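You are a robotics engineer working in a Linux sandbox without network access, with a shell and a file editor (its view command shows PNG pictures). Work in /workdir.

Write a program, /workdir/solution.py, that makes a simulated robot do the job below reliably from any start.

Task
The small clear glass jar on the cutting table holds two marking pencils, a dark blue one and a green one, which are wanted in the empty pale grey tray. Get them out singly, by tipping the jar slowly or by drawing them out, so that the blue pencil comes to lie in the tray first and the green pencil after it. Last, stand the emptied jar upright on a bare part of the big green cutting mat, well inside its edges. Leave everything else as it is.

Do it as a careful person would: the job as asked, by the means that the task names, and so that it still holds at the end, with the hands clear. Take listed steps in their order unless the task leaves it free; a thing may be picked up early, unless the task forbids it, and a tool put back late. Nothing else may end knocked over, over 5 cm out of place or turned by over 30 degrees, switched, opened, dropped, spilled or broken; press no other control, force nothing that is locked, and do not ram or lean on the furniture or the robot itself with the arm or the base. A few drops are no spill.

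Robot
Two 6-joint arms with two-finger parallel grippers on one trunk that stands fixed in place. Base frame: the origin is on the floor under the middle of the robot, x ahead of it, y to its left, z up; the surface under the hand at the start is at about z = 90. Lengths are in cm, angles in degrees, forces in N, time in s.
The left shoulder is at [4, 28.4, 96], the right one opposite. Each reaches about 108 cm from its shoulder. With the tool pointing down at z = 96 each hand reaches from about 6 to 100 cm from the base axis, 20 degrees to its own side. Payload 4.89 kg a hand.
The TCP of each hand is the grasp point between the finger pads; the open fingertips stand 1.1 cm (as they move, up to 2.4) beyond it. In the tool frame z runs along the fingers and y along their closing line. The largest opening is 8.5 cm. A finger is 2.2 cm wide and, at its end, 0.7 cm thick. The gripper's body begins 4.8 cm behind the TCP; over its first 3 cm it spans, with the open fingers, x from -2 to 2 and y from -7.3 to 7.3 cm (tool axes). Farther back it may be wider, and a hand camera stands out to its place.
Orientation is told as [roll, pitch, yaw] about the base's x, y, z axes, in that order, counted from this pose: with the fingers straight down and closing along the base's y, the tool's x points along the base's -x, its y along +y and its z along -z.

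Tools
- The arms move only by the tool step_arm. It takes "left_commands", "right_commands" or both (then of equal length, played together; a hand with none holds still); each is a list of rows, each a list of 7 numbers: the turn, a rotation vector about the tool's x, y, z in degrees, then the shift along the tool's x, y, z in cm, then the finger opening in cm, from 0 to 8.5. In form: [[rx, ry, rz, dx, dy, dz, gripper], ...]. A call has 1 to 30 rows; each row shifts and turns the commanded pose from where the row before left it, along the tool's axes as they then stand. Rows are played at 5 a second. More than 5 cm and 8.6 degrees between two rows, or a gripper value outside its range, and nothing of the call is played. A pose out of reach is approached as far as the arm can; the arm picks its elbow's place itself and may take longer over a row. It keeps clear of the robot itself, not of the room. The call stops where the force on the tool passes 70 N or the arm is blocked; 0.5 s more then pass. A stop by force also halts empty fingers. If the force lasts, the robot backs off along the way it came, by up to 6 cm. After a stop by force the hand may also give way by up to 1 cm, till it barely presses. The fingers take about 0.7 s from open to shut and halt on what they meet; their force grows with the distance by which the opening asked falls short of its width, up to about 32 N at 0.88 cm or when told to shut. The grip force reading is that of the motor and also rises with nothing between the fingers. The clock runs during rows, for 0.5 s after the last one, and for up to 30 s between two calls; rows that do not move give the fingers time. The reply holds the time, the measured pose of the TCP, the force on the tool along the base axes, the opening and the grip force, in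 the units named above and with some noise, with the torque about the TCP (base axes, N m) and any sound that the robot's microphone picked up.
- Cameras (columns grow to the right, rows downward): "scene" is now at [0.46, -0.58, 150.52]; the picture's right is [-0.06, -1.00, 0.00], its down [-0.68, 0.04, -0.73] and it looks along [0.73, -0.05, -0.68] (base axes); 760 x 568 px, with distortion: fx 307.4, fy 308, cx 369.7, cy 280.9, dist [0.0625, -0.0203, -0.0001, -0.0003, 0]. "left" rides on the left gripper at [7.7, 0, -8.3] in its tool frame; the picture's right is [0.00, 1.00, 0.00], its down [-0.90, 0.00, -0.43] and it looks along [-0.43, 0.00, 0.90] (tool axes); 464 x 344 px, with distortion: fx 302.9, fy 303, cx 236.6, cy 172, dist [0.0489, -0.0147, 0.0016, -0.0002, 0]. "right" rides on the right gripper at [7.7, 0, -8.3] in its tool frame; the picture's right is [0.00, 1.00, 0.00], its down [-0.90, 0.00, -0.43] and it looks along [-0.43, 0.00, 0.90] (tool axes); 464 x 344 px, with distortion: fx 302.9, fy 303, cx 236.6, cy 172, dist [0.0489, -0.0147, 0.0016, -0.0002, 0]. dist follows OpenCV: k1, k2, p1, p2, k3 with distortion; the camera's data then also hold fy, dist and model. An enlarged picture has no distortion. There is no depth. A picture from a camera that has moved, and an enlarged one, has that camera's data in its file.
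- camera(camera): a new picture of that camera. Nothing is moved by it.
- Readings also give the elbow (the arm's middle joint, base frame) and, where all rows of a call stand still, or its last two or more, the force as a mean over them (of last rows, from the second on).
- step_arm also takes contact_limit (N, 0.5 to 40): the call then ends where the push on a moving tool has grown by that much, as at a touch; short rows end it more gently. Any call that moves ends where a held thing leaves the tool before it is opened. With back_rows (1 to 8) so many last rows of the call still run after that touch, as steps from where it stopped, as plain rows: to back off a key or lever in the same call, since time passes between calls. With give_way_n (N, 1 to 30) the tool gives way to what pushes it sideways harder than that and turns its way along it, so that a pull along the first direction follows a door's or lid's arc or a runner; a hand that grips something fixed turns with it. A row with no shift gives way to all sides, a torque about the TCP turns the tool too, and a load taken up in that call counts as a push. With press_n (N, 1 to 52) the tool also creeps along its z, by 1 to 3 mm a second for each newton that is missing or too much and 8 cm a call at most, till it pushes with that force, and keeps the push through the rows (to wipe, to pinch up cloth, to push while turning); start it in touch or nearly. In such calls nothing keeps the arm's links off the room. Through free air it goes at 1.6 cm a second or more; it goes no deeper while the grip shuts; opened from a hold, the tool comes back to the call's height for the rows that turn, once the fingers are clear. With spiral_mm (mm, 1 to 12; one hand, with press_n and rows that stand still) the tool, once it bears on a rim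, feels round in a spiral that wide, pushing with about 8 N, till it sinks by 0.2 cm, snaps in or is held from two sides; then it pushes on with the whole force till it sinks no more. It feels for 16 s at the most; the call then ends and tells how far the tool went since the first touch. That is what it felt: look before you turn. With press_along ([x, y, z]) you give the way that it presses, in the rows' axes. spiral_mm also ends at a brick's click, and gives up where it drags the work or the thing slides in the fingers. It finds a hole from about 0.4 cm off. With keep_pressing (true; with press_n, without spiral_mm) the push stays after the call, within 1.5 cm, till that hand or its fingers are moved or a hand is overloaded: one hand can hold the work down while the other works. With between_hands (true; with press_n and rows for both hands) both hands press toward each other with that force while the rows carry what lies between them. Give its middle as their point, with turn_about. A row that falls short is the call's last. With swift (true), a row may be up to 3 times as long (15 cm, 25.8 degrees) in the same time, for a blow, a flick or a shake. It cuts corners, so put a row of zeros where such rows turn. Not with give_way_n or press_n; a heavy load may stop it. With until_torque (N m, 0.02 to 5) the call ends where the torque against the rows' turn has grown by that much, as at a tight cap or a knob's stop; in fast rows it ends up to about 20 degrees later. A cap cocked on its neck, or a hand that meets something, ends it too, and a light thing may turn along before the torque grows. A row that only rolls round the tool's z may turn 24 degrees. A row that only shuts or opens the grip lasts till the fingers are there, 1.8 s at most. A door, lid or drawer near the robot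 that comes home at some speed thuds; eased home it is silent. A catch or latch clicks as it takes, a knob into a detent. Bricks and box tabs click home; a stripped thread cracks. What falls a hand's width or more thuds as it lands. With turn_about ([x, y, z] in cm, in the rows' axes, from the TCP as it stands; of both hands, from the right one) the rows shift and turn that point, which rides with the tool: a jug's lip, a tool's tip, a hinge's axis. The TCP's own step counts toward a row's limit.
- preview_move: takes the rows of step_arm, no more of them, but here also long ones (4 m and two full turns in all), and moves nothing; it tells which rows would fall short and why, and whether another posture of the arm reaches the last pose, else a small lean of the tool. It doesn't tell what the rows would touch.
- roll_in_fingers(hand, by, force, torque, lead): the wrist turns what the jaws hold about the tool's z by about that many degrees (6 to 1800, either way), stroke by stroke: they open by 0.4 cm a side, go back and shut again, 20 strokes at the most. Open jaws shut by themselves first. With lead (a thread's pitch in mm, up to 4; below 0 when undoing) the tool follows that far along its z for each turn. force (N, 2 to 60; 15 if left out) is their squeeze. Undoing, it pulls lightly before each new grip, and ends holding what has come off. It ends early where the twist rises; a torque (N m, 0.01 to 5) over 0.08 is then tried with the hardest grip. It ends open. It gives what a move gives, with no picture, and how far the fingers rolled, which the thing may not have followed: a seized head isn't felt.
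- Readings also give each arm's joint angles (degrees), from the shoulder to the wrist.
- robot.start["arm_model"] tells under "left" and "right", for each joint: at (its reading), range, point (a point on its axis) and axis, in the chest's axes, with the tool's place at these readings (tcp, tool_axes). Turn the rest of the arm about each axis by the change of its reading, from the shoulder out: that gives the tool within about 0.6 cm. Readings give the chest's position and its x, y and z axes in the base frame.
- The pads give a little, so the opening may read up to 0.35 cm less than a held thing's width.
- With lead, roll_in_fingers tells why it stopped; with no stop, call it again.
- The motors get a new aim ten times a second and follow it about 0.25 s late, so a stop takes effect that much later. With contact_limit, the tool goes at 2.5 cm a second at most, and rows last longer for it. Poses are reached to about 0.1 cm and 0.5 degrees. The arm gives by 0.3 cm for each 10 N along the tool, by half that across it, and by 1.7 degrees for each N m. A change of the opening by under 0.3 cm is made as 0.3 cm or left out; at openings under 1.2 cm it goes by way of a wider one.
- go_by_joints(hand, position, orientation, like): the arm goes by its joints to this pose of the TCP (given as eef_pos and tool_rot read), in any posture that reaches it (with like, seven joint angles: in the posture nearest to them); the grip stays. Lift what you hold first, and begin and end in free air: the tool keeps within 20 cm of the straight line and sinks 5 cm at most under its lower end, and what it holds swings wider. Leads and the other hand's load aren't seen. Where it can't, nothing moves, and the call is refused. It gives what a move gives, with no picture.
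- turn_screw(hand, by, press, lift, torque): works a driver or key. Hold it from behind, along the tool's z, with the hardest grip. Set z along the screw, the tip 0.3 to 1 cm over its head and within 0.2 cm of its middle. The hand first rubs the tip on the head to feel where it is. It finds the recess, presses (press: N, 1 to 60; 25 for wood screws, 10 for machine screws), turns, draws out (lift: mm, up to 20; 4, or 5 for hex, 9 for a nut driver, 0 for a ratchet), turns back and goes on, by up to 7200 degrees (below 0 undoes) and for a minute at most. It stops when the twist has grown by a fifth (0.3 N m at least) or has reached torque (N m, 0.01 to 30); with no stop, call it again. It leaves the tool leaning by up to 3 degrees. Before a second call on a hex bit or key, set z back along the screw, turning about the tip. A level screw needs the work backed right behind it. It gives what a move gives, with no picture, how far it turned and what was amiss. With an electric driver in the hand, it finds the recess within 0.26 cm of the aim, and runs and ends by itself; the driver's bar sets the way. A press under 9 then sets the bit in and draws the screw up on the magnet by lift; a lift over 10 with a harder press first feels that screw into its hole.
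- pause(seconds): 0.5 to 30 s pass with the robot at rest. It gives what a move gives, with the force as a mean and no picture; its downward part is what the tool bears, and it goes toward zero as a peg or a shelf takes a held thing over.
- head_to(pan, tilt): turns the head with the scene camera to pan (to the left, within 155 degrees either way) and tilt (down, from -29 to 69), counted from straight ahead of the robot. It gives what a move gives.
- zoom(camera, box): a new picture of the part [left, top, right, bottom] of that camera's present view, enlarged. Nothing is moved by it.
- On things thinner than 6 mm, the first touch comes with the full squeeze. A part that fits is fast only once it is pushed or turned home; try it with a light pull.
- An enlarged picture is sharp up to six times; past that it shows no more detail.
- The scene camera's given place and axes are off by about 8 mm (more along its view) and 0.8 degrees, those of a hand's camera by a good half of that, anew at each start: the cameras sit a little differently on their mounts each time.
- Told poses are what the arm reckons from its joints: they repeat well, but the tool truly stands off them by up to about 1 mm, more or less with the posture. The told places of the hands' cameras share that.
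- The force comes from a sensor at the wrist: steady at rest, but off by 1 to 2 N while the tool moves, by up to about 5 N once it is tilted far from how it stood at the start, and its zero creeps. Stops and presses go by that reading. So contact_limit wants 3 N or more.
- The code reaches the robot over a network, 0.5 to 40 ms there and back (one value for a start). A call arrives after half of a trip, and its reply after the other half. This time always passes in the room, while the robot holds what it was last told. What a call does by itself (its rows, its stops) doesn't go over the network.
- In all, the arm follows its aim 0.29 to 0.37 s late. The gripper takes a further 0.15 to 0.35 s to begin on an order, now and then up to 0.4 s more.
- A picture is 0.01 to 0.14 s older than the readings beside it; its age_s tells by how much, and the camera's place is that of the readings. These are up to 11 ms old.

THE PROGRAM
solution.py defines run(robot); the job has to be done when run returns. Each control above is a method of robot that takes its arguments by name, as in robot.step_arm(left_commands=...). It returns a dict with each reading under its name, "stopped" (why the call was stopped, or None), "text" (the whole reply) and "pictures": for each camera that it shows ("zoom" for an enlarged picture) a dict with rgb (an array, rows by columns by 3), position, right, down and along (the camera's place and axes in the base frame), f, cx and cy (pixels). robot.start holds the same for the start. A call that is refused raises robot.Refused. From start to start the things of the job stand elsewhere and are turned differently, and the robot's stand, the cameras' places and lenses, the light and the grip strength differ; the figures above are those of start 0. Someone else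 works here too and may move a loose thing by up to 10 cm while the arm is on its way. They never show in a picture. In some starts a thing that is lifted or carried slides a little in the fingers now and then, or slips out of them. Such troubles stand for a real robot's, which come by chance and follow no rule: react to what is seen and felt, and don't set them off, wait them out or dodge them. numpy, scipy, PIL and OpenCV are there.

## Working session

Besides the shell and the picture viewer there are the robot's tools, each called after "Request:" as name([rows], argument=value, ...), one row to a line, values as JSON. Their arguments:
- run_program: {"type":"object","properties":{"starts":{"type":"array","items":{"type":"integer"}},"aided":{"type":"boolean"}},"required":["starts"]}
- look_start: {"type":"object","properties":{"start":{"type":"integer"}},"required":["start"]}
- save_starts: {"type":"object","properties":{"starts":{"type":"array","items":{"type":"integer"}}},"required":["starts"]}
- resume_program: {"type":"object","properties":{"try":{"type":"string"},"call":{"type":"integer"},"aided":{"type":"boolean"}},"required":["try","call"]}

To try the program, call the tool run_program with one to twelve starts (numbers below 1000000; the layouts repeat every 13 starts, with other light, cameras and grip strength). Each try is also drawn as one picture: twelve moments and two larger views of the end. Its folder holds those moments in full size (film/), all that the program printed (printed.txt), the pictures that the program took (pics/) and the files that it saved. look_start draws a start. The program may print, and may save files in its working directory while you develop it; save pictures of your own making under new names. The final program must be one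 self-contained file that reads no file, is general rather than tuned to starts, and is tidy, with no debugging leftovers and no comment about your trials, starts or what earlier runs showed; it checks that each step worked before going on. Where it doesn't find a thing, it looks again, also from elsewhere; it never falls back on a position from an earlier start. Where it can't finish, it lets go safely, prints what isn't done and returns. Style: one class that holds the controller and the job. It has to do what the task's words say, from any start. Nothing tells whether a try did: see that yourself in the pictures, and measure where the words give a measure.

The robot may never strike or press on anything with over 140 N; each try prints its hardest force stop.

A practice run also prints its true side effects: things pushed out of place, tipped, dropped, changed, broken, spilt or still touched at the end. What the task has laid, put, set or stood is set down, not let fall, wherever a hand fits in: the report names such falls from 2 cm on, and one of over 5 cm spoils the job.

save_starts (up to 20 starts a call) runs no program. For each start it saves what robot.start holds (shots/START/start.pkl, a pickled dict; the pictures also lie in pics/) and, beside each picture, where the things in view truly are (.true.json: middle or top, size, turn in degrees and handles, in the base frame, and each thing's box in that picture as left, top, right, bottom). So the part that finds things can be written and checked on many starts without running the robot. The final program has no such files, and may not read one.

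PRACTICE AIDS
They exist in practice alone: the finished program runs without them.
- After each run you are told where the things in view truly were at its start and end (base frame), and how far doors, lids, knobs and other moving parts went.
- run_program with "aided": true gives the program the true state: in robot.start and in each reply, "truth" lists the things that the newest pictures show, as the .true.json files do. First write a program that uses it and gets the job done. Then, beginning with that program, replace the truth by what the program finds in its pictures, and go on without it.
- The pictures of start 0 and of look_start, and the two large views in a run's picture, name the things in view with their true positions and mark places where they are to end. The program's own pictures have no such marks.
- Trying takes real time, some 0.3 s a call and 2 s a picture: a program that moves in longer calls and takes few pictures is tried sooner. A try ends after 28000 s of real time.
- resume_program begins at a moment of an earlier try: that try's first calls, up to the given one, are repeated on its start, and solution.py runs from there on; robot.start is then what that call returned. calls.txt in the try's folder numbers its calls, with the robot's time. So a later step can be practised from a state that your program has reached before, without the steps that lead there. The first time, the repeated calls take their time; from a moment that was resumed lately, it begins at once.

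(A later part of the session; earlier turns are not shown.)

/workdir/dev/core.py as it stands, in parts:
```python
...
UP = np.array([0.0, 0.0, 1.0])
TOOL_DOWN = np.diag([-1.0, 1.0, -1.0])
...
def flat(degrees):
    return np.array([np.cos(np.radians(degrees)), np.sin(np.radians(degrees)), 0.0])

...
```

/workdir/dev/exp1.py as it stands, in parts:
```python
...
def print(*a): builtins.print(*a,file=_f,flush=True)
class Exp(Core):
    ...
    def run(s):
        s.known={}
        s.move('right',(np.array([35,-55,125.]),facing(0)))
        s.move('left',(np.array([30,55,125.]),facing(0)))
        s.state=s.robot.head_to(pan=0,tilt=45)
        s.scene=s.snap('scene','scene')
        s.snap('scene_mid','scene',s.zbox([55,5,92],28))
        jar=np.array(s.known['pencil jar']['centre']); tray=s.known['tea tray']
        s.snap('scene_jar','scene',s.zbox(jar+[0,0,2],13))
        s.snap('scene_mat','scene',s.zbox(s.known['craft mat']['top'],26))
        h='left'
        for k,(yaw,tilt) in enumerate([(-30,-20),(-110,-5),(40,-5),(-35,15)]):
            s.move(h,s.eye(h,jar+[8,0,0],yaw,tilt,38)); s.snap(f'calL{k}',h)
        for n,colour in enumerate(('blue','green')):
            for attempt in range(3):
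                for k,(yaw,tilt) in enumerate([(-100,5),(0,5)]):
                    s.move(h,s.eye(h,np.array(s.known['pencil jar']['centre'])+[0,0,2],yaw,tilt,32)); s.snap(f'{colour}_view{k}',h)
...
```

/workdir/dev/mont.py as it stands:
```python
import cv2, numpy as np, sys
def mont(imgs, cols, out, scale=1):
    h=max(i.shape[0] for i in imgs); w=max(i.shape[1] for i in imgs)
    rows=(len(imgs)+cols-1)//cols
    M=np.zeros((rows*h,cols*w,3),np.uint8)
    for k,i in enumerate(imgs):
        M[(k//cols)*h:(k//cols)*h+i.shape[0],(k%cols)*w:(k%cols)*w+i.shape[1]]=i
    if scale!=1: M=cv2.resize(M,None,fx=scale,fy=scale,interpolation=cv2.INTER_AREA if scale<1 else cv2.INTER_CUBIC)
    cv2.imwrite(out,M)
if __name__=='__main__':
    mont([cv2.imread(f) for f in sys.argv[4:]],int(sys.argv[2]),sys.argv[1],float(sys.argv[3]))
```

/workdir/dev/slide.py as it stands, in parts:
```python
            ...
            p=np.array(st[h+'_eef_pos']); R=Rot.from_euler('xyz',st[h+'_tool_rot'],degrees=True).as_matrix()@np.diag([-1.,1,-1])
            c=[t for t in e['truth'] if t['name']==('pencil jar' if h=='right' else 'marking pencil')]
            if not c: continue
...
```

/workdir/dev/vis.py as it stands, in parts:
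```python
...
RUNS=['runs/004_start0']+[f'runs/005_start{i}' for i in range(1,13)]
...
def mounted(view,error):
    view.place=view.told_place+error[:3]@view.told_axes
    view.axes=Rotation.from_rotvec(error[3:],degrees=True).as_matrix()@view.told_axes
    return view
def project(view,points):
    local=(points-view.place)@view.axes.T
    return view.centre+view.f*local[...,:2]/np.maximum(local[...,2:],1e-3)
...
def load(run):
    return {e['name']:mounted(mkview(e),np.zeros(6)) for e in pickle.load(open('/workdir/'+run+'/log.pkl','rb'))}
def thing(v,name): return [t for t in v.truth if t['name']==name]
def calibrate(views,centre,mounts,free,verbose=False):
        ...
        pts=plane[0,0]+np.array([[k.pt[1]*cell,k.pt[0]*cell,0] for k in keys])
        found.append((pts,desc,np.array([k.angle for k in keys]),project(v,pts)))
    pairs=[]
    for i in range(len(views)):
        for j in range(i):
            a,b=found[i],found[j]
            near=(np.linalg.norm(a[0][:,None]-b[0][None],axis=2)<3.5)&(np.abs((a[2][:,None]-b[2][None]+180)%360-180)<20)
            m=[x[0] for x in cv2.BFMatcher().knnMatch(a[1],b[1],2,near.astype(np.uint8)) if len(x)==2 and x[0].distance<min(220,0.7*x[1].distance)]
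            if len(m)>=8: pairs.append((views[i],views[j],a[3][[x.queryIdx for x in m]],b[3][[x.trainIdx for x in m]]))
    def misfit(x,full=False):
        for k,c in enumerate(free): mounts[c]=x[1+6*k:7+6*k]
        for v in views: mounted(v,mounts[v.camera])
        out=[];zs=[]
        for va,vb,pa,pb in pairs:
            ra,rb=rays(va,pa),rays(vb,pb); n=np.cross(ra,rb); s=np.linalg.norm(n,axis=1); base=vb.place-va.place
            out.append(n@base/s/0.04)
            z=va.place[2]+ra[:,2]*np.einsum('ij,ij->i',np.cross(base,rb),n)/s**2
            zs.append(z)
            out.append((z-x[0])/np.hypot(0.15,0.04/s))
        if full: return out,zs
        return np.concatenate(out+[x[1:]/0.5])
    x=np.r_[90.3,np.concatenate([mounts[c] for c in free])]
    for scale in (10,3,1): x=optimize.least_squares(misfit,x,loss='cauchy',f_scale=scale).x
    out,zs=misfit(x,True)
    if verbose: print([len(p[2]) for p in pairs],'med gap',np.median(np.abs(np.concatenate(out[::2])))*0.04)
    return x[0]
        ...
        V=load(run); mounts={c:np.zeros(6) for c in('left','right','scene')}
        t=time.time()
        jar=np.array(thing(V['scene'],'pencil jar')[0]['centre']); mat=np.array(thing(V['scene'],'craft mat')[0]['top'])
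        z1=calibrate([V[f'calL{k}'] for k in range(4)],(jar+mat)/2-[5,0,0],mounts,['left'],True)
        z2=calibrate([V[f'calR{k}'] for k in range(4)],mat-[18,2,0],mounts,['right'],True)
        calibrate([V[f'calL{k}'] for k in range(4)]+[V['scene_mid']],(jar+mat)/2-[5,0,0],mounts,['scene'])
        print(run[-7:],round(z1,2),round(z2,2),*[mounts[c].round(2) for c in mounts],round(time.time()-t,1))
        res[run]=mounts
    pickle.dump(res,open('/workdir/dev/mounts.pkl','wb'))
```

```bash
cat /tmp/bash_jobs.1000/9067f05721cf/stdout; top -bn1 | head -12
```

```text
top - 08:40:16 up  1:01,  0 users,  load average: 2.00, 1.74, 0.97
Tasks: 83 total, 2 running, 81 sleep, 0 d-sleep, 0 stopped, 0 zombie
%Cpu(s):100.0 us,  0.0 sy,  0.0 ni,  0.0 id,  0.0 wa,  0.0 hi,  0.0 si,  0.0 st 
MiB Mem :   3984.7 total,   3501.3 free,    556.9 used,    101.1 buff/cache     
MiB Swap:      0.0 total,      0.0 free,      0.0 used.   3427.9 avail Mem 

  PID USER      PR  NI    VIRT    RES    SHR S  %CPU  %MEM     TIME+ COMMAND
 1717 agent     20   0  829076 337480  57760 R 200.0   8.3  19:30.26 python3.13
    1 root      10 -10   65372  13224  10048 S   0.0   0.3   0:09.69 process_a+
    2 root      20   0       0      0      0 S   0.0   0.0   0:00.00 kthreadd
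    3 root      20   0       0      0      0 S   0.0   0.0   0:00.00 pool_work+
    4 root       0 -20       0      0      0 I   0.0   0.0   0:00.00 kworker/R+
```

```bash
kill -- -$(cat /tmp/bash_jobs.1000/9067f05721cf/pid); cd /workdir && python3 - <<'E'
s=open('dev/vis.py').read()
s=s.replace("    for scale in (10,3,1): x=optimize.least_squares(misfit,x,loss='cauchy',f_scale=scale).x\n","""    t=time.time()
    for scale in (20,10,5,3,2,1.5,1,1,1,1):
        r=misfit(x); J=np.array([misfit(x+1e-4*d)-r for d in np.eye(len(x))]).T/1e-4
        w=1/(1+(r/scale)**2); w[1-len(x):]=1
        x=x-np.linalg.solve(J.T@(J*w[:,None]),J.T@(w*r))
    if verbose: print('opt',round(time.time()-t,2),[len(f[0]) for f in found],end=' ')
""")
open('dev/vis.py','w').write(s)
E
export OMP_NUM_THREADS=1 OPENBLAS_NUM_THREADS=1; timeout 200 python3 -u dev/vis.py
```

```text
opt 0.05 [931, 870, 802, 800] [270, 248, 215, 222, 157, 170] med gap 0.021327459295498334
opt 0.04 [1245, 1094, 1345, 1071] [153, 169, 132, 228, 116, 144] med gap 0.027453529054991932
_start0 90.84 90.33 [0.32 0.01 3.25 0.25 0.08 0.1 ] [-0.13  0.04  3.08  0.43 -0.54  0.39] [ 1.17 -0.4   8.44  0.19  0.67  0.13] 1.6
opt 0.03 [287, 466, 457, 419] [76, 46, 98, 38, 56, 55] med gap 0.020681458713117575
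opt 0.04 [1504, 1243, 1650, 1410] [239, 246, 174, 297, 173, 197] med gap 0.05359080971940235
_start1 90.64 90.46 [ 0.13  0.07  1.73  0.44 -0.42 -0.37] [-0.29 -0.04 11.17  0.31 -0.04  0.04] [ 0.06 -0.53  3.29 -0.02 -0.41 -0.76] 1.4
opt 0.04 [416, 499, 480, 346] [92, 103, 73, 105, 60, 102] med gap 0.020542892389598756
opt 0.04 [1343, 1216, 1404, 1222] [199, 214, 174, 267, 172, 168] med gap 0.031242003563980835
_start2 90.72 90.4 [-0.11 -0.08  1.36 -0.32  0.52 -0.12] [-0.78 -0.1   2.11  0.18 -0.49  0.91] [-0.14  0.68  2.75 -0.14  0.66 -0.38] 1.3
opt 0.04 [735, 786, 787, 665] [144, 109, 126, 133, 112, 106] med gap 0.024238685164669684
opt 0.05 [1189, 1087, 1247, 1042] [188, 163, 151, 260, 136, 131] med gap 0.022969749709591054
_start3 90.9 90.46 [ 0.11  0.25  2.37  0.05 -0.05 -0.37] [ 0.26  0.23  2.41  0.61 -0.04 -0.16] [-0.03  0.21  5.47 -0.48 -0.01 -0.34] 1.5
opt 0.04 [956, 976, 947, 925] [204, 209, 192, 159, 143, 143] med gap 0.025255658398154496
opt 0.04 [1153, 1120, 1462, 1214] [160, 234, 174, 172, 145, 192] med gap 0.021592156954533714
_start4 90.78 90.39 [ 0.12  0.04  2.41  0.3  -0.19 -1.  ] [-0.26 -0.41  5.64 -0.04 -0.51  0.84] [ 1.07  1.42  6.37 -0.03  0.31 -0.38] 1.8
opt 0.04 [698, 606, 580, 422] [168, 115, 90, 123, 74, 97] med gap 0.03164155887169883
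opt 0.04 [1471, 1230, 1605, 1336] [200, 232, 168, 232, 153, 226] med gap 0.03468308994417619
_start5 90.55 90.32 [-0.49 -0.12  1.86  0.87  0.07  0.3 ] [ 0.04 -0.22  3.67 -0.32 -0.73  0.52] [0.49 0.53 2.97 0.2  0.47 0.2 ] 1.5
opt 0.04 [386, 417, 453, 303] [147, 116, 118, 72, 70, 71] med gap 0.01791454138867318
opt 0.04 [1356, 1328, 1618, 1474] [217, 264, 209, 243, 180, 208] med gap 0.024101771814741532
_start6 90.75 90.5 [ 0.12  0.1   2.31 -0.28  0.86  0.05] [-0.02 -0.21  3.63  0.19  0.27 -0.73] [-0.49 -0.22  0.72 -0.68  0.08 -1.08] 1.4
opt 0.03 [333, 484, 394, 291] [71, 81, 72, 87, 64, 74] med gap 0.020238286611774896
opt 0.04 [1293, 1077, 1374, 1109] [192, 221, 160, 326, 123, 187] med gap 0.03299611139518053
_start7 90.53 90.06 [-0.26 -0.65  2.28  0.53 -0.1  -0.36] [-0.06 -0.52  5.61 -0.2  -0.63 -0.23] [ 0.64 -0.32  3.25  0.5  -0.1   0.28] 1.2
opt 0.03 [242, 307, 328, 238] [53, 39, 70, 26, 37, 49] med gap 0.01749593161521679
opt 0.04 [1390, 1134, 1288, 1167] [268, 199, 134, 345, 172, 154] med gap 0.02186611319392917
_start8 90.76 90.49 [ 0.27  0.36  1.07 -0.01 -0.23 -0.15] [-0.17  0.12  5.77  0.34  0.43  0.8 ] [ 2.16  0.05  4.45  0.88  0.21 -0.19] 1.2
opt 0.04 [356, 456, 494, 293] [118, 111, 107, 75, 72, 80] med gap 0.021627671957613726
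opt 0.04 [1216, 1176, 1381, 1285] [226, 245, 225, 303, 171, 216] med gap 0.026940761901950872
_start9 90.68 90.58 [-0.02  0.05  1.86 -0.19 -0.21  0.04] [ 0.52 -0.02  3.    0.09 -0.21  0.42] [-0.33  0.28  2.37  0.49  0.28  0.16] 1.2
opt 0.04 [564, 606, 691, 614] [129, 102, 135, 77, 84, 103] med gap 0.02779844637407252
opt 0.04 [1342, 953, 1273, 1026] [189, 224, 130, 254, 114, 147] med gap 0.029914765805059244
start10 90.77 90.44 [-0.05  0.2   2.74  0.49  0.1   0.  ] [ 0.02  0.19  3.65 -0.1   0.11  1.02] [ 0.22  0.1   5.64 -0.4   0.2  -0.59] 1.4
opt 0.04 [550, 675, 626, 475] [127, 105, 115, 62, 67, 73] med gap 0.0274694025686488
opt 0.04 [804, 609, 869, 668] [124, 108, 85, 161, 75, 82] med gap 0.025364509866943157
start11 90.87 90.44 [ 0.29  0.1   2.69  0.53  0.06 -0.16] [ 0.38  0.11  2.66  0.05 -0.39 -0.04] [ 0.39  1.32  5.21 -0.41  0.07 -0.41] 1.1
opt 0.04 [555, 780, 805, 541] [173, 119, 145, 89, 109, 108] med gap 0.02252360059385011
opt 0.04 [790, 702, 1042, 792] [107, 141, 104, 171, 89, 144] med gap 0.03404148910901937
start12 90.72 90.49 [-0.03  0.07  2.23  0.06  0.17 -0.71] [ 0.01  0.28 -0.17 -0.25 -0.14  0.2 ] [-0.07 -0.51  4.89  0.25  0.06 -0.73] 1.3
```

```bash
cd /workdir && python3 - <<'E'
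s=open('dev/vis.py').read()
s=s.replace("""            out.append(n@base/s/0.04)
            z=va.place[2]+ra[:,2]*np.einsum('ij,ij->i',np.cross(base,rb),n)/s**2
""","""            rng=np.einsum('ij,ij->i',np.cross(base,rb),n)/s**2
            out.append(n@base/s/(0.001*rng))
            z=va.place[2]+ra[:,2]*rng
""").replace("np.hypot(0.15,0.04/s))","(rng*np.hypot(0.005,0.001/s)))").replace("if len(m)>=8:","if len(m)>=8 and np.linalg.norm(views[i].place-views[j].place)>5:")
s=s.replace("for k in range(4)],(jar+mat)/2-[5,0,0],mounts,['left'],True)","for k in range(4)]+[V[n] for n in('blue_view0','blue_view1','blue_laid')],(jar+mat)/2-[5,0,0],mounts,['left'])")
s=s.replace("for k in range(4)],mat-[18,2,0],mounts,['right'],True)","for k in range(4)]+[V[n] for n in('mat','jar_view0','jar_view1')],mat-[18,2,0],mounts,['right'])")
s=s.replace("+[V['scene_mid']]","+[V['scene_mid'],V['scene_mat']]")
open('dev/vis.py','w').write(s)
E
export OMP_NUM_THREADS=1 OPENBLAS_NUM_THREADS=1; timeout 200 python3 -u dev/vis.py
```

```text
_start0 90.45 90.4 [ 0.49 -0.01 -0.63  0.29  0.29 -0.3 ] [-0.06  0.1  -0.1   0.43 -0.42  0.09] [-0.36 -0.25  0.66  0.09  0.29 -0.12] 2.9
_start1 90.41 90.45 [-0.02  0.05  0.26  0.46 -0.66  0.14] [-0.25 -0.12  0.23  0.41  0.12 -0.21] [ 0.35 -0.75  0.51 -0.1   0.08 -0.4 ] 2.2
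_start2 90.61 90.51 [-0.11 -0.07  0.18 -0.34  0.52 -0.19] [-0.57 -0.07 -0.3   0.19 -0.11  0.15] [-0.59  0.57  0.43 -0.12  0.66 -0.48] 2.4
_start3 90.55 90.53 [ 0.04  0.29 -0.63  0.01 -0.16 -0.02] [ 0.39  0.27 -0.16  0.59  0.12 -0.33] [-0.26 -0.06 -0.39 -0.45  0.2  -0.03] 2.5
_start4 90.48 90.47 [-0.01  0.06 -0.08  0.26 -0.4  -0.47] [-0.15 -0.42  0.61 -0.08 -0.32  0.3 ] [ 0.09 -0.01  1.55  0.89 -0.09  0.05] 3.0
_start5 90.38 90.38 [-0.42 -0.06 -0.17  0.8   0.21  0.03] [ 0.25 -0.23  0.47 -0.29 -0.44 -0.27] [-0.43  0.31 -0.76  0.15  0.42 -0.14] 2.4
_start6 90.64 90.49 [ 0.08 -0.02  1.52 -0.14  0.8   0.01] [-0.17 -0.27 -0.22  0.24  0.05  0.01] [-0.78 -0.36 -0.97 -0.66  0.07 -1.13] 2.4
_start7 90.43 90.27 [-0.28 -0.75  0.94  0.63 -0.1  -0.47] [ 0.15 -0.4  -0.36 -0.35 -0.32 -0.6 ] [-0.   -0.3   0.44  0.46 -0.25  0.21] 2.0
_start8 90.5 90.47 [ 0.16  0.44 -1.32 -0.06 -0.4   0.32] [-0.18  0.13  0.62  0.32  0.46  0.63] [ 0.12  0.97  0.83  0.13 -1.05 -0.14] 1.9
_start9 90.56 90.56 [-0.   -0.07  0.67 -0.02 -0.18 -0.19] [ 0.77 -0.01 -0.33  0.06  0.05 -0.19] [-0.52  0.4  -0.13  0.4   0.14  0.04] 2.2
start10 90.53 90.56 [-0.09  0.33  0.09  0.36  0.05  0.24] [ 0.23  0.28 -0.03 -0.13  0.42  0.21] [-0.24 -0.52  0.74 -0.33  0.39 -0.44] 2.4
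start11 90.6 90.47 [ 0.29  0.08  0.14  0.57  0.05 -0.15] [ 0.4   0.13  0.19  0.05 -0.38  0.14] [-0.06  1.35  0.59 -0.64  0.1  -0.36] 1.7
start12 90.43 90.54 [-0.16  0.21 -0.41 -0.12 -0.02 -0.13] [ 0.09  0.26 -0.69 -0.2  -0.03  0.04] [ 0.01 -0.96 -0.22  0.38  0.43 -0.28] 2.2
```

```bash
cd /workdir && cat > dev/fing.py <<'E'
from vis import *
def toolpose(v):
    st=v.state;h=v.camera
    return np.array(st[h+'_eef_pos']),Rotation.from_euler('xyz',st[h+'_tool_rot'],degrees=True).as_matrix()@TOOL_DOWN
if __name__=='__main__':
    ims=[]
    for run in (RUNS[0],RUNS[2]):
        V=load(run); v=V['calL2']; p,R=toolpose(v); print(R.T@(v.place-p),(v.axes@R).round(4).tolist(),v.state['left_gripper_width'])
        im=(255*(v.rgb[...,::-1]/255.)**0.6).astype(np.uint8); S=3
        im=cv2.resize(im,None,fx=S,fy=S,interpolation=cv2.INTER_CUBIC)
        for sg in(-1,1):
            pts=np.array([[-1.1,4.25,-2.6],[-1.1,4.25,1.1],[1.1,4.25,1.1],[1.1,4.95,1.1],[1.1,4.95,-2.6]])*[1,sg,1]
            px=(project(v,pts@R.T+p)+.5)*S-.5
            cv2.polylines(im,[px.round().astype(np.int32)],False,(0,0,255),1)
        ims.append(im[200*S:])
    mont(ims,1,'/workdir/dev/a.png')
E
cd dev && python3 fing.py
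```

```text
[ 7.67051168 -0.02499238 -8.33741722] [[0.0009, 1.0, 0.0006], [-0.9032, 0.0011, -0.4292], [-0.4292, -0.0002, 0.9032]] 8.51
[ 7.64346644 -0.03030008 -8.34969477] [[0.0011, 1.0, 0.0001], [-0.9026, 0.0011, -0.4304], [-0.4304, 0.0003, 0.9026]] 8.53
```

View /workdir/dev/a.png

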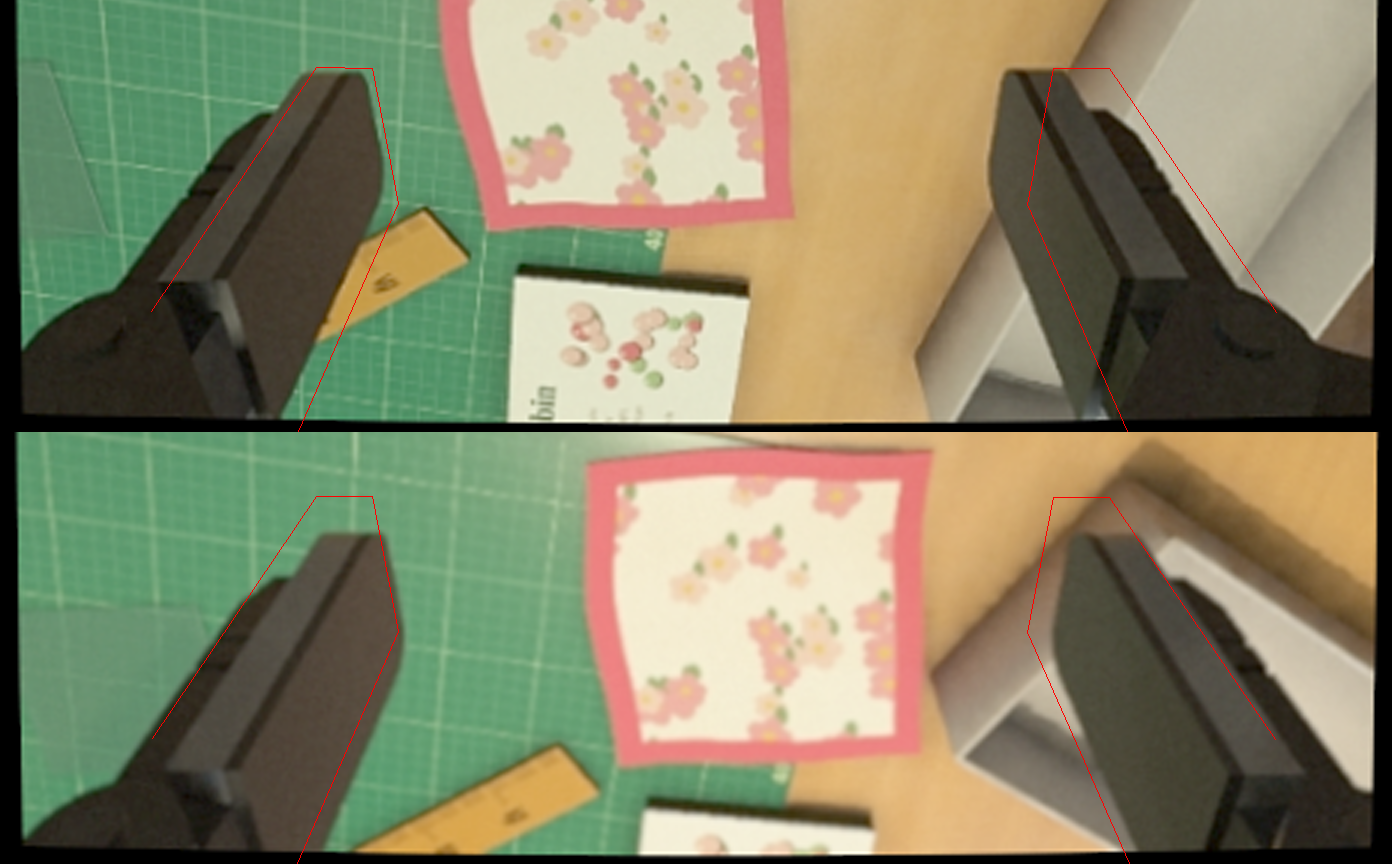

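```bash
cd /workdir && cat >> dev/fing.py <<'E'
E
cat > dev/fing.py <<'E'
from vis import *
def toolpose(v):
    st=v.state;h=v.camera
    return np.array(st[h+'_eef_pos']),Rotation.from_euler('xyz',st[h+'_tool_rot'],degrees=True).as_matrix()@TOOL_DOWN
def pick(image,px):
    return ndimage.map_coordinates(image,[px[...,1],px[...,0]],order=1,mode='nearest')
def fingercal(views):
    v=views[-1]; p,R=toolpose(v); half=v.state[v.camera+'_gripper_width']/2
    light=cv2.GaussianBlur(np.log(np.max([u.rgb.max(axis=2) for u in views],axis=0)+10.),(0,0),0.8)
    edges=np.array([[(-1.1,0,-1.4),(-1.1,0,.5)],[(-.6,0,1.1),(.6,0,1.1)],[(1.1,.15,1.05),(1.1,.55,1.05)],[(1.1,.7,.8),(1.1,.7,.3)]])+[0,half,0]
    edges=np.concatenate([edges,edges[:,::-1]*[1,-1,1]])
    pts=(edges[:,:1]+np.linspace(0,1,12)[:,None]*(edges[:,1:]-edges[:,:1]))@R.T+p
    def score(x,w):
        px=project(mounted(v,np.r_[x[:3],0,0,x[3]]),pts)
        d=px[:,-1:]-px[:,:1]; n=d[...,::-1]*[-1,1]/np.linalg.norm(d,axis=-1,keepdims=True)
        return np.tanh(pick(light,px+w*n)-pick(light,px-w*n)).mean()
    s=np.arange(-1.5,1.51,.15)
    x=np.array(max(((a,b,c,0) for a in s for b in s for c in(-.6,0,.6)),key=lambda x:score(x,5)))
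    for w in (3,1.2):
        r=optimize.minimize(lambda x:-score(x,w),x,method='Nelder-Mead',options=dict(initial_simplex=x+np.vstack([np.zeros(4),np.diag([.1,.1,.2,.5])]),xatol=2e-3)); x=r.x
    return np.r_[x[:3],0,0,x[3]],score(x,3)
if __name__=='__main__':
    M=pickle.load(open('/workdir/dev/mounts.pkl','rb')); out={}
    for run in RUNS:
        V=load(run); line=run[-7:]; out[run]=dict(M[run])
        for h,c in(('left','L'),('right','R')):
            e,sc=fingercal([V[f'cal{c}{k}'] for k in range(4)]); m=M[run][h]
            eq=m[:3]+np.radians([-m[4],m[3],0])*11*np.array([1,1,0])*[1,1,0]
            line+=f'  {e[[0,1,2,5]].round(2)} {sc:.2f} sift {np.r_[eq,m[5]].round(2)}'; out[run][h]=e
        print(line)
    pickle.dump(out,open('/workdir/dev/mounts2.pkl','wb'))
E
cd dev && python3 fing.py
```

```text
_start0  [ 1.37  0.01 -0.36  0.73] 0.16 sift [ 0.44  0.04 -0.63 -0.3 ]  [-0.95 -1.23 -0.1   0.05] 0.26 sift [ 0.02  0.18 -0.1   0.09]
_start1  [ 1.3  -1.29  0.05 -0.63] 0.21 sift [0.11 0.14 0.26 0.14]  [-1.53 -1.35 -0.07  0.56] 0.26 sift [-0.27 -0.04  0.23 -0.21]
_start2  [ 0.69 -1.82  0.07  1.05] 0.22 sift [-0.22 -0.13  0.18 -0.19]  [-1.41 -1.27 -0.45  0.04] 0.27 sift [-0.55 -0.03 -0.3   0.15]
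_start3  [ 1.18 -1.33 -0.55 -0.72] 0.19 sift [ 0.08  0.29 -0.63 -0.02]  [-0.73 -1.49 -0.12  0.37] 0.25 sift [ 0.37  0.38 -0.16 -0.33]
_start4  [ 1.06 -1.42 -0.25  0.37] 0.20 sift [ 0.06  0.11 -0.08 -0.47]  [-1.24 -1.55  0.09  0.71] 0.26 sift [-0.09 -0.44  0.61  0.3 ]
_start5  [ 0.35 -1.97  0.39  1.23] 0.21 sift [-0.46  0.1  -0.17  0.03]  [-0.63 -1.7   0.18  0.59] 0.23 sift [ 0.34 -0.29  0.47 -0.27]
_start6  [-0.18 -1.17 -0.8   0.78] 0.18 sift [-0.07 -0.04  1.52  0.01]  [-1.12 -1.43 -0.54 -0.16] 0.27 sift [-0.18 -0.22 -0.22  0.01]
_start7  [-1.2  -0.74  0.49  0.66] 0.13 sift [-0.26 -0.63  0.94 -0.47]  [ 1.36 -0.4   0.44  0.61] 0.20 sift [ 0.21 -0.46 -0.36 -0.6 ]
_start8  [ 1.34 -1.46 -0.59  0.23] 0.18 sift [ 0.24  0.43 -1.32  0.32]  [ 0.94 -1.51  0.51  0.36] 0.21 sift [-0.27  0.19  0.62  0.63]
_start9  [-1.03 -1.46  0.32 -0.21] 0.19 sift [ 0.03 -0.07  0.67 -0.19]  [-0.21 -1.7  -0.36 -0.15] 0.26 sift [ 0.76  0.   -0.33 -0.19]
start10  [ 0.99 -1.37  0.11  0.32] 0.20 sift [-0.1   0.39  0.09  0.24]  [-1.16 -1.38  0.33  0.88] 0.24 sift [ 0.15  0.26 -0.03  0.21]
start11  [-0.85 -1.51  0.32  0.78] 0.19 sift [ 0.28  0.19  0.14 -0.15]  [-0.85 -1.58  0.34  0.83] 0.25 sift [0.47 0.14 0.19 0.14]
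start12  [ 0.75 -1.35 -0.71  0.3 ] 0.18 sift [-0.16  0.19 -0.41 -0.13]  [-0.91 -1.29 -0.5  -0.41] 0.24 sift [ 0.1   0.22 -0.69  0.04]
```

```bash
cd /workdir/dev && sed -i 's/n=d\[...,::-1\]\*\[-1,1\]/n=d[...,::-1]*[1,-1]/' fing.py && python3 fing.py
```

```text
_start0  [ 0.35 -0.1  -0.59 -0.25] 0.78 sift [ 0.44  0.04 -0.63 -0.3 ]  [0.09 0.2  0.01 0.14] 0.76 sift [ 0.02  0.18 -0.1   0.09]
_start1  [ 0.21  0.09  0.19 -0.2 ] 0.67 sift [0.11 0.14 0.26 0.14]  [-0.44 -0.16  0.22 -0.23] 0.74 sift [-0.27 -0.04  0.23 -0.21]
_start2  [-0.22 -0.32  0.23 -0.12] 0.68 sift [-0.22 -0.13  0.18 -0.19]  [-0.43 -0.11 -0.16  0.17] 0.74 sift [-0.55 -0.03 -0.3   0.15]
_start3  [ 0.08  0.09 -0.47 -0.12] 0.71 sift [ 0.08  0.29 -0.63 -0.02]  [ 0.39  0.08 -0.16 -0.23] 0.77 sift [ 0.37  0.38 -0.16 -0.33]
_start4  [ 0.13 -0.04  0.07 -0.66] 0.74 sift [ 0.06  0.11 -0.08 -0.47]  [-0.23 -0.54  0.75  0.09] 0.72 sift [-0.09 -0.44  0.61  0.3 ]
_start5  [-0.51 -0.   -0.2  -0.17] 0.67 sift [-0.46  0.1  -0.17  0.03]  [ 0.47 -0.36  0.55 -0.22] 0.68 sift [ 0.34 -0.29  0.47 -0.27]
_start6  [-1.12 -0.52 -0.37  2.47] 0.32 sift [-0.07 -0.04  1.52  0.01]  [-0.16 -0.24 -0.08  0.07] 0.78 sift [-0.18 -0.22 -0.22  0.01]
_start7  [-0.24 -0.66  0.79 -0.98] 0.56 sift [-0.26 -0.63  0.94 -0.47]  [ 0.17 -0.45 -0.21 -0.7 ] 0.75 sift [ 0.21 -0.46 -0.36 -0.6 ]
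_start8  [ 0.74  0.19 -0.3  -3.03] 0.58 sift [ 0.24  0.43 -1.32  0.32]  [-0.18 -0.06  0.65  0.81] 0.79 sift [-0.27  0.19  0.62  0.63]
_start9  [-0.01 -0.28  0.77 -0.16] 0.72 sift [ 0.03 -0.07  0.67 -0.19]  [ 0.76 -0.06 -0.14 -0.02] 0.78 sift [ 0.76  0.   -0.33 -0.19]
start10  [-0.05  0.14  0.18 -0.05] 0.66 sift [-0.1   0.39  0.09  0.24]  [-0.06  0.2   0.17  0.45] 0.73 sift [ 0.15  0.26 -0.03  0.21]
start11  [ 0.3   0.08  0.22 -0.11] 0.70 sift [ 0.28  0.19  0.14 -0.15]  [ 0.27 -0.    0.29  0.04] 0.73 sift [0.47 0.14 0.19 0.14]
start12  [-0.17 -0.08 -0.18 -0.46] 0.69 sift [-0.16  0.19 -0.41 -0.13]  [ 0.04  0.21 -0.47  0.29] 0.70 sift [ 0.1   0.22 -0.69  0.04]
```

```bash
cd /workdir/dev && python3 - <<'E'
from vis import *
ims=[]
for i in (6,7,8):
    V=load(RUNS[i])
    ims+=[V[f'calL{k}'].rgb[170:,:,::-1] for k in range(4)]
mont(ims,4,'a.png',0.8)
E
```

```text
(no output)
```

View /workdir/dev/a.png

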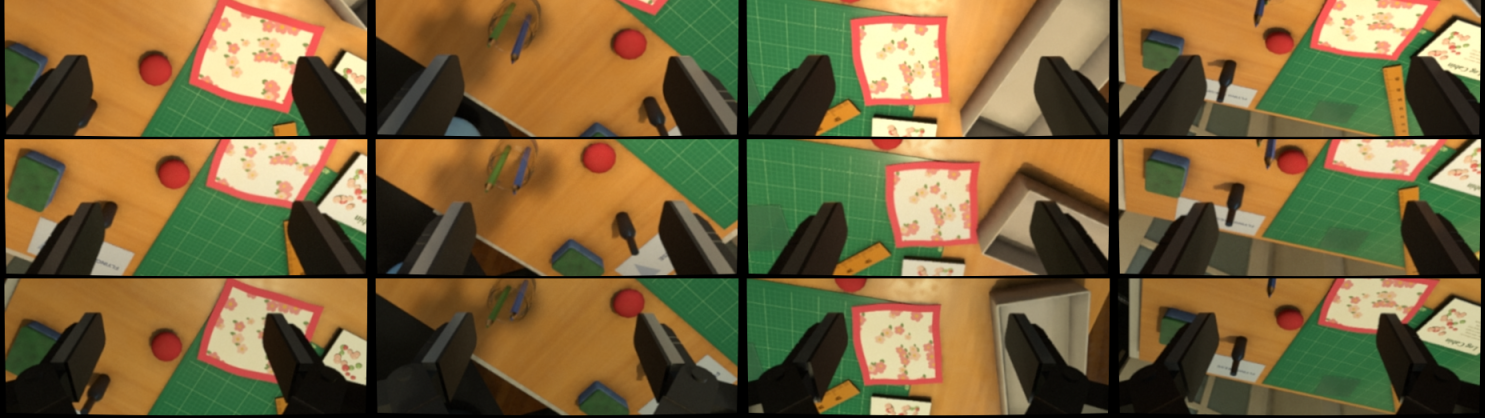

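```bash
cd /workdir/dev && python3 - <<'E'
s=open('fing.py').read()
s=s.replace("np.log(np.max([u.rgb.max(axis=2) for u in views],axis=0)+10.)","np.mean([np.log(u.rgb.max(axis=2)+10.) for u in views],axis=0)")
s=s.replace("for c in(-.6,0,.6)","for c in np.arange(-1.6,1.7,.4)").replace("(1.1,.15,1.05),(1.1,.55,1.05)","(1.1,.15,1.1),(1.1,.55,1.1)")
s=s.replace("line+=f'  {e[[0,1,2,5]].round(2)} {sc:.2f} sift {np.r_[eq,m[5]].round(2)}'","line+=f'  {e[[0,1,2,5]].round(2)} {sc:.2f} diff {(e[[0,1,2,5]]-np.r_[eq,m[5]]).round(2)}'")
open('fing.py','w').write(s)
E
time python3 fing.py
```

```text
_start0  [ 0.36 -0.14 -0.56 -0.28] 0.72 diff [-0.08 -0.18  0.07  0.02]  [0.1  0.17 0.02 0.16] 0.70 diff [ 0.07 -0.01  0.12  0.07]
_start1  [ 0.19  0.02  0.18 -0.25] 0.67 diff [ 0.09 -0.11 -0.08 -0.39]  [-0.4  -0.18  0.3  -0.45] 0.67 diff [-0.13 -0.14  0.08 -0.24]
_start2  [-0.23 -0.38  0.21 -0.18] 0.65 diff [-0.02 -0.24  0.02  0.01]  [-0.43 -0.13 -0.15  0.14] 0.71 diff [ 0.13 -0.1   0.15 -0.01]
_start3  [ 0.08  0.05 -0.48 -0.19] 0.70 diff [ 0.01 -0.23  0.16 -0.17]  [ 0.4   0.16 -0.22 -0.33] 0.62 diff [ 0.03 -0.22 -0.06  0.01]
_start4  [ 0.11 -0.08  0.1  -0.57] 0.74 diff [ 0.05 -0.19  0.18 -0.09]  [-0.23 -0.56  0.76  0.15] 0.66 diff [-0.14 -0.13  0.16 -0.16]
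_start5  [-0.52 -0.04 -0.21 -0.25] 0.66 diff [-0.06 -0.14 -0.04 -0.28]  [ 0.43 -0.35  0.53  0.43] 0.59 diff [ 0.1  -0.06  0.06  0.71]
_start6  [-0.12 -0.26  1.71  0.36] 0.61 diff [-0.05 -0.21  0.19  0.35]  [-0.16 -0.26 -0.05  0.1 ] 0.73 diff [ 0.02 -0.04  0.17  0.09]
_start7  [-0.26 -0.75  0.8  -0.57] 0.59 diff [-0.   -0.12 -0.14 -0.1 ]  [ 0.17 -0.47 -0.19 -0.57] 0.70 diff [-0.04 -0.01  0.16  0.03]
_start8  [ 0.29  0.24 -1.23  0.17] 0.72 diff [ 0.05 -0.19  0.09 -0.15]  [-0.18 -0.08  0.66  0.85] 0.73 diff [ 0.09 -0.27  0.05  0.22]
_start9  [-0.02 -0.31  0.74 -0.01] 0.67 diff [-0.05 -0.24  0.07  0.18]  [ 0.71 -0.06 -0.14  0.57] 0.68 diff [-0.05 -0.07  0.19  0.77]
start10  [-0.05  0.1   0.15 -0.25] 0.68 diff [ 0.05 -0.29  0.06 -0.5 ]  [-0.07  0.18  0.18  0.72] 0.67 diff [-0.22 -0.08  0.21  0.5 ]
start11  [ 0.29  0.04  0.2  -0.23] 0.62 diff [ 0.01 -0.16  0.06 -0.08]  [ 0.26 -0.02  0.3   0.37] 0.68 diff [-0.21 -0.16  0.11  0.23]
start12  [-0.14 -0.08 -0.22 -0.99] 0.65 diff [ 0.02 -0.27  0.19 -0.85]  [ 0.06  0.2  -0.46  0.12] 0.67 diff [-0.03 -0.02  0.23  0.08]
real	0m6.736s
user	0m7.026s
sys	0m0.356s
```

```bash
cd /workdir/dev && cat > col.py <<'E'
from fing import *
M=pickle.load(open('/workdir/dev/mounts.pkl','rb'))
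def chroma(rgb):
    l=np.log(rgb.astype(np.float32)+8)
    return np.stack([l[...,1]-l[...,0],l[...,2]-l[...,1],l.mean(-1)],-1)
img=np.full((700,900,3),255,np.uint8)
def plot(c,col,r=1):
    for a,b in c[:,:2]: cv2.circle(img,(int(400+a*330),int(470-b*330)),r,col,-1)
rng=np.random.default_rng(0)
for run in RUNS:
    V=load(run); ws=[]
    for n in('scene_jar','blue_view0','blue_view1','calL1','calL3','blue_pre','blue_laid','green_view0','green_view1'):
        v=V[n]; mounted(v,M[run][v.camera]); c=chroma(cv2.GaussianBlur(v.rgb,(0,0),1))
        jar=np.array(thing(V['scene'],'pencil jar')[0]['centre'])
        ring=np.array([jar+flat(a)*r for a in range(0,360,10) for r in(6,8,10)]); ring[:,2]=90
        if n not in('blue_pre','blue_laid'):
            px=project(v,ring); wood=np.median(np.stack([pick(c[...,k],px) for k in range(3)],-1),0); ws.append(wood)
        c=c-wood
        bg=c[10:-10,10:-10].reshape(-1,3); bg=bg[rng.choice(len(bg),150)]
        if n!='blue_pre': plot(bg,(170,170,170),0)
        ps=thing(v,'marking pencil')
        ref=thing(V['scene'],'marking pencil')
        for t in ps:
            blue=not np.allclose(t['centre'],ref[1]['centre'],atol=.3)
            d=UP if t['tilt']<3 else flat(t['yaw']+90)
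            if n=='blue_laid' and t['tilt']<3: continue
            px=project(v,np.array(t['centre'])+np.linspace(-4,4,5)[:,None]*d)
            if (px<5).any(): continue
            k=np.stack([pick(c[...,k],px) for k in range(3)],-1)
            plot(k,((255,0,0) if n!='blue_laid' else (255,0,255)) if blue else (0,150,0),2 if v.camera=='left' else 1)
    print(run[-7:],np.array(ws)[:,:2].round(2).tolist()[:4],np.array(ws)[:,2].round(1))
for k in range(-4,6):
    cv2.putText(img,f'{k*.25}',(int(400+k*82.5),690),0,.4,(0,0,0)); cv2.putText(img,f'{k*.25}',(0,int(470-k*82.5)),0,.4,(0,0,0))
cv2.imwrite('a.png',img)
E
python3 col.py
```

```text
_start0 [[-0.3100000023841858, -0.6499999761581421], [-0.3199999928474426, -0.7200000286102295], [-0.25, -0.5099999904632568], [-0.33000001311302185, -0.7300000190734863]] [4.8 4.8 4.9 4.6 4.8 4.7 4.9]
_start1 [[-0.25999999046325684, -0.5099999904632568], [-0.3700000047683716, -0.75], [-0.30000001192092896, -0.550000011920929], [-0.3799999952316284, -0.7599999904632568]] [5.1 4.9 5.  4.9 4.9 5.  5.1]
_start2 [[-0.36000001430511475, -0.699999988079071], [-0.3700000047683716, -0.7400000095367432], [-0.3100000023841858, -0.5699999928474426], [-0.3799999952316284, -0.7400000095367432]] [4.9 4.8 4.9 4.6 4.8 4.8 4.8]
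_start3 [[-0.28999999165534973, -0.6200000047683716], [-0.3400000035762787, -0.7400000095367432], [-0.2800000011920929, -0.5600000023841858], [-0.3400000035762787, -0.7400000095367432]] [5.  4.7 4.8 4.6 4.8 4.8 4.9]
_start4 [[-0.2800000011920929, -0.5799999833106995], [-0.3499999940395355, -0.7099999785423279], [-0.2800000011920929, -0.5099999904632568], [-0.36000001430511475, -0.7200000286102295]] [4.9 4.8 4.9 4.7 4.7 4.8 4.9]
_start5 [[-0.30000001192092896, -0.6899999976158142], [-0.3100000023841858, -0.7400000095367432], [-0.23999999463558197, -0.550000011920929], [-0.3199999928474426, -0.7300000190734863]] [5.1 5.  5.2 4.9 5.  4.9 5.1]
_start6 [[-0.3199999928474426, -0.6200000047683716], [-0.38999998569488525, -0.7599999904632568], [-0.3199999928474426, -0.5600000023841858], [-0.4000000059604645, -0.7799999713897705]] [4.9 4.9 5.  4.8 4.9 4.8 5.1]
_start7 [[-0.2800000011920929, -0.6600000262260437], [-0.38999998569488525, -0.7799999713897705], [-0.33000001311302185, -0.6000000238418579], [-0.4000000059604645, -0.7799999713897705]] [5.1 4.8 5.  4.7 4.9 4.9 4.9]
_start8 [[-0.30000001192092896, -0.6000000238418579], [-0.3499999940395355, -0.7699999809265137], [-0.2800000011920929, -0.5699999928474426], [-0.36000001430511475, -0.7699999809265137]] [4.8 4.6 4.8 4.6 4.7 4.7 4.9]
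_start9 [[-0.27000001072883606, -0.5199999809265137], [-0.3700000047683716, -0.6899999976158142], [-0.30000001192092896, -0.5099999904632568], [-0.3700000047683716, -0.7200000286102295]] [5.1 4.6 4.8 4.6 4.8 4.7 5. ]
start10 [[-0.2800000011920929, -0.5799999833106995], [-0.2800000011920929, -0.6800000071525574], [-0.20999999344348907, -0.5], [-0.2800000011920929, -0.699999988079071]] [5.1 5.  5.1 4.9 4.9 4.9 5.1]
start11 [[-0.3400000035762787, -0.6200000047683716], [-0.33000001311302185, -0.699999988079071], [-0.25, -0.5], [-0.33000001311302185, -0.7200000286102295]] [4.9 4.8 5.  4.8 4.9 4.9 5. ]
start12 [[-0.2800000011920929, -0.5699999928474426], [-0.36000001430511475, -0.7300000190734863], [-0.2800000011920929, -0.5299999713897705], [-0.3700000047683716, -0.7400000095367432]] [4.9 5.  5.2 5.  5.1 5.1 5.2]
```

View /workdir/dev/a.png

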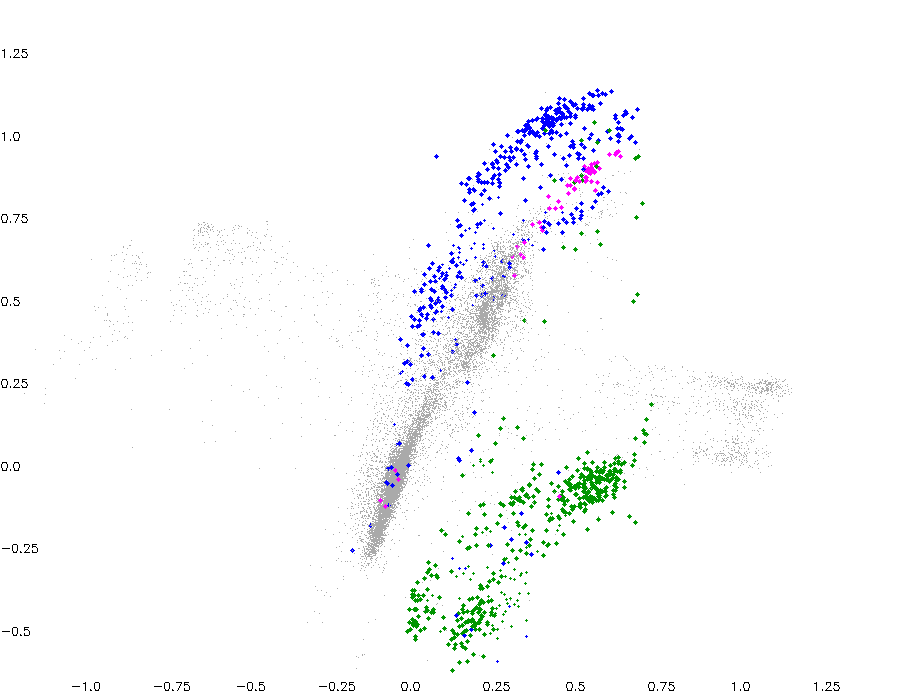

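```bash
cd /workdir/dev && python3 - <<'E'
from vis import *
M=pickle.load(open('/workdir/dev/mounts.pkl','rb'))
ims=[]
for i in (2,8):
    V=load(RUNS[i])
    ims+=[V[n].rgb[:,:,::-1] for n in('mat','jar_view0','jar_pre','jar_left')]
V=load(RUNS[3]); ims+=[V[n].rgb[:,:,::-1] for n in('jar_at','jar_over')]+[cv2.resize(V[n].rgb[:,:,::-1],(464,344),interpolation=cv2.INTER_AREA) for n in('jar_scene','scene_mat')]
mont(ims,4,'a.png',0.9)
E
```

```text
(no output)
```

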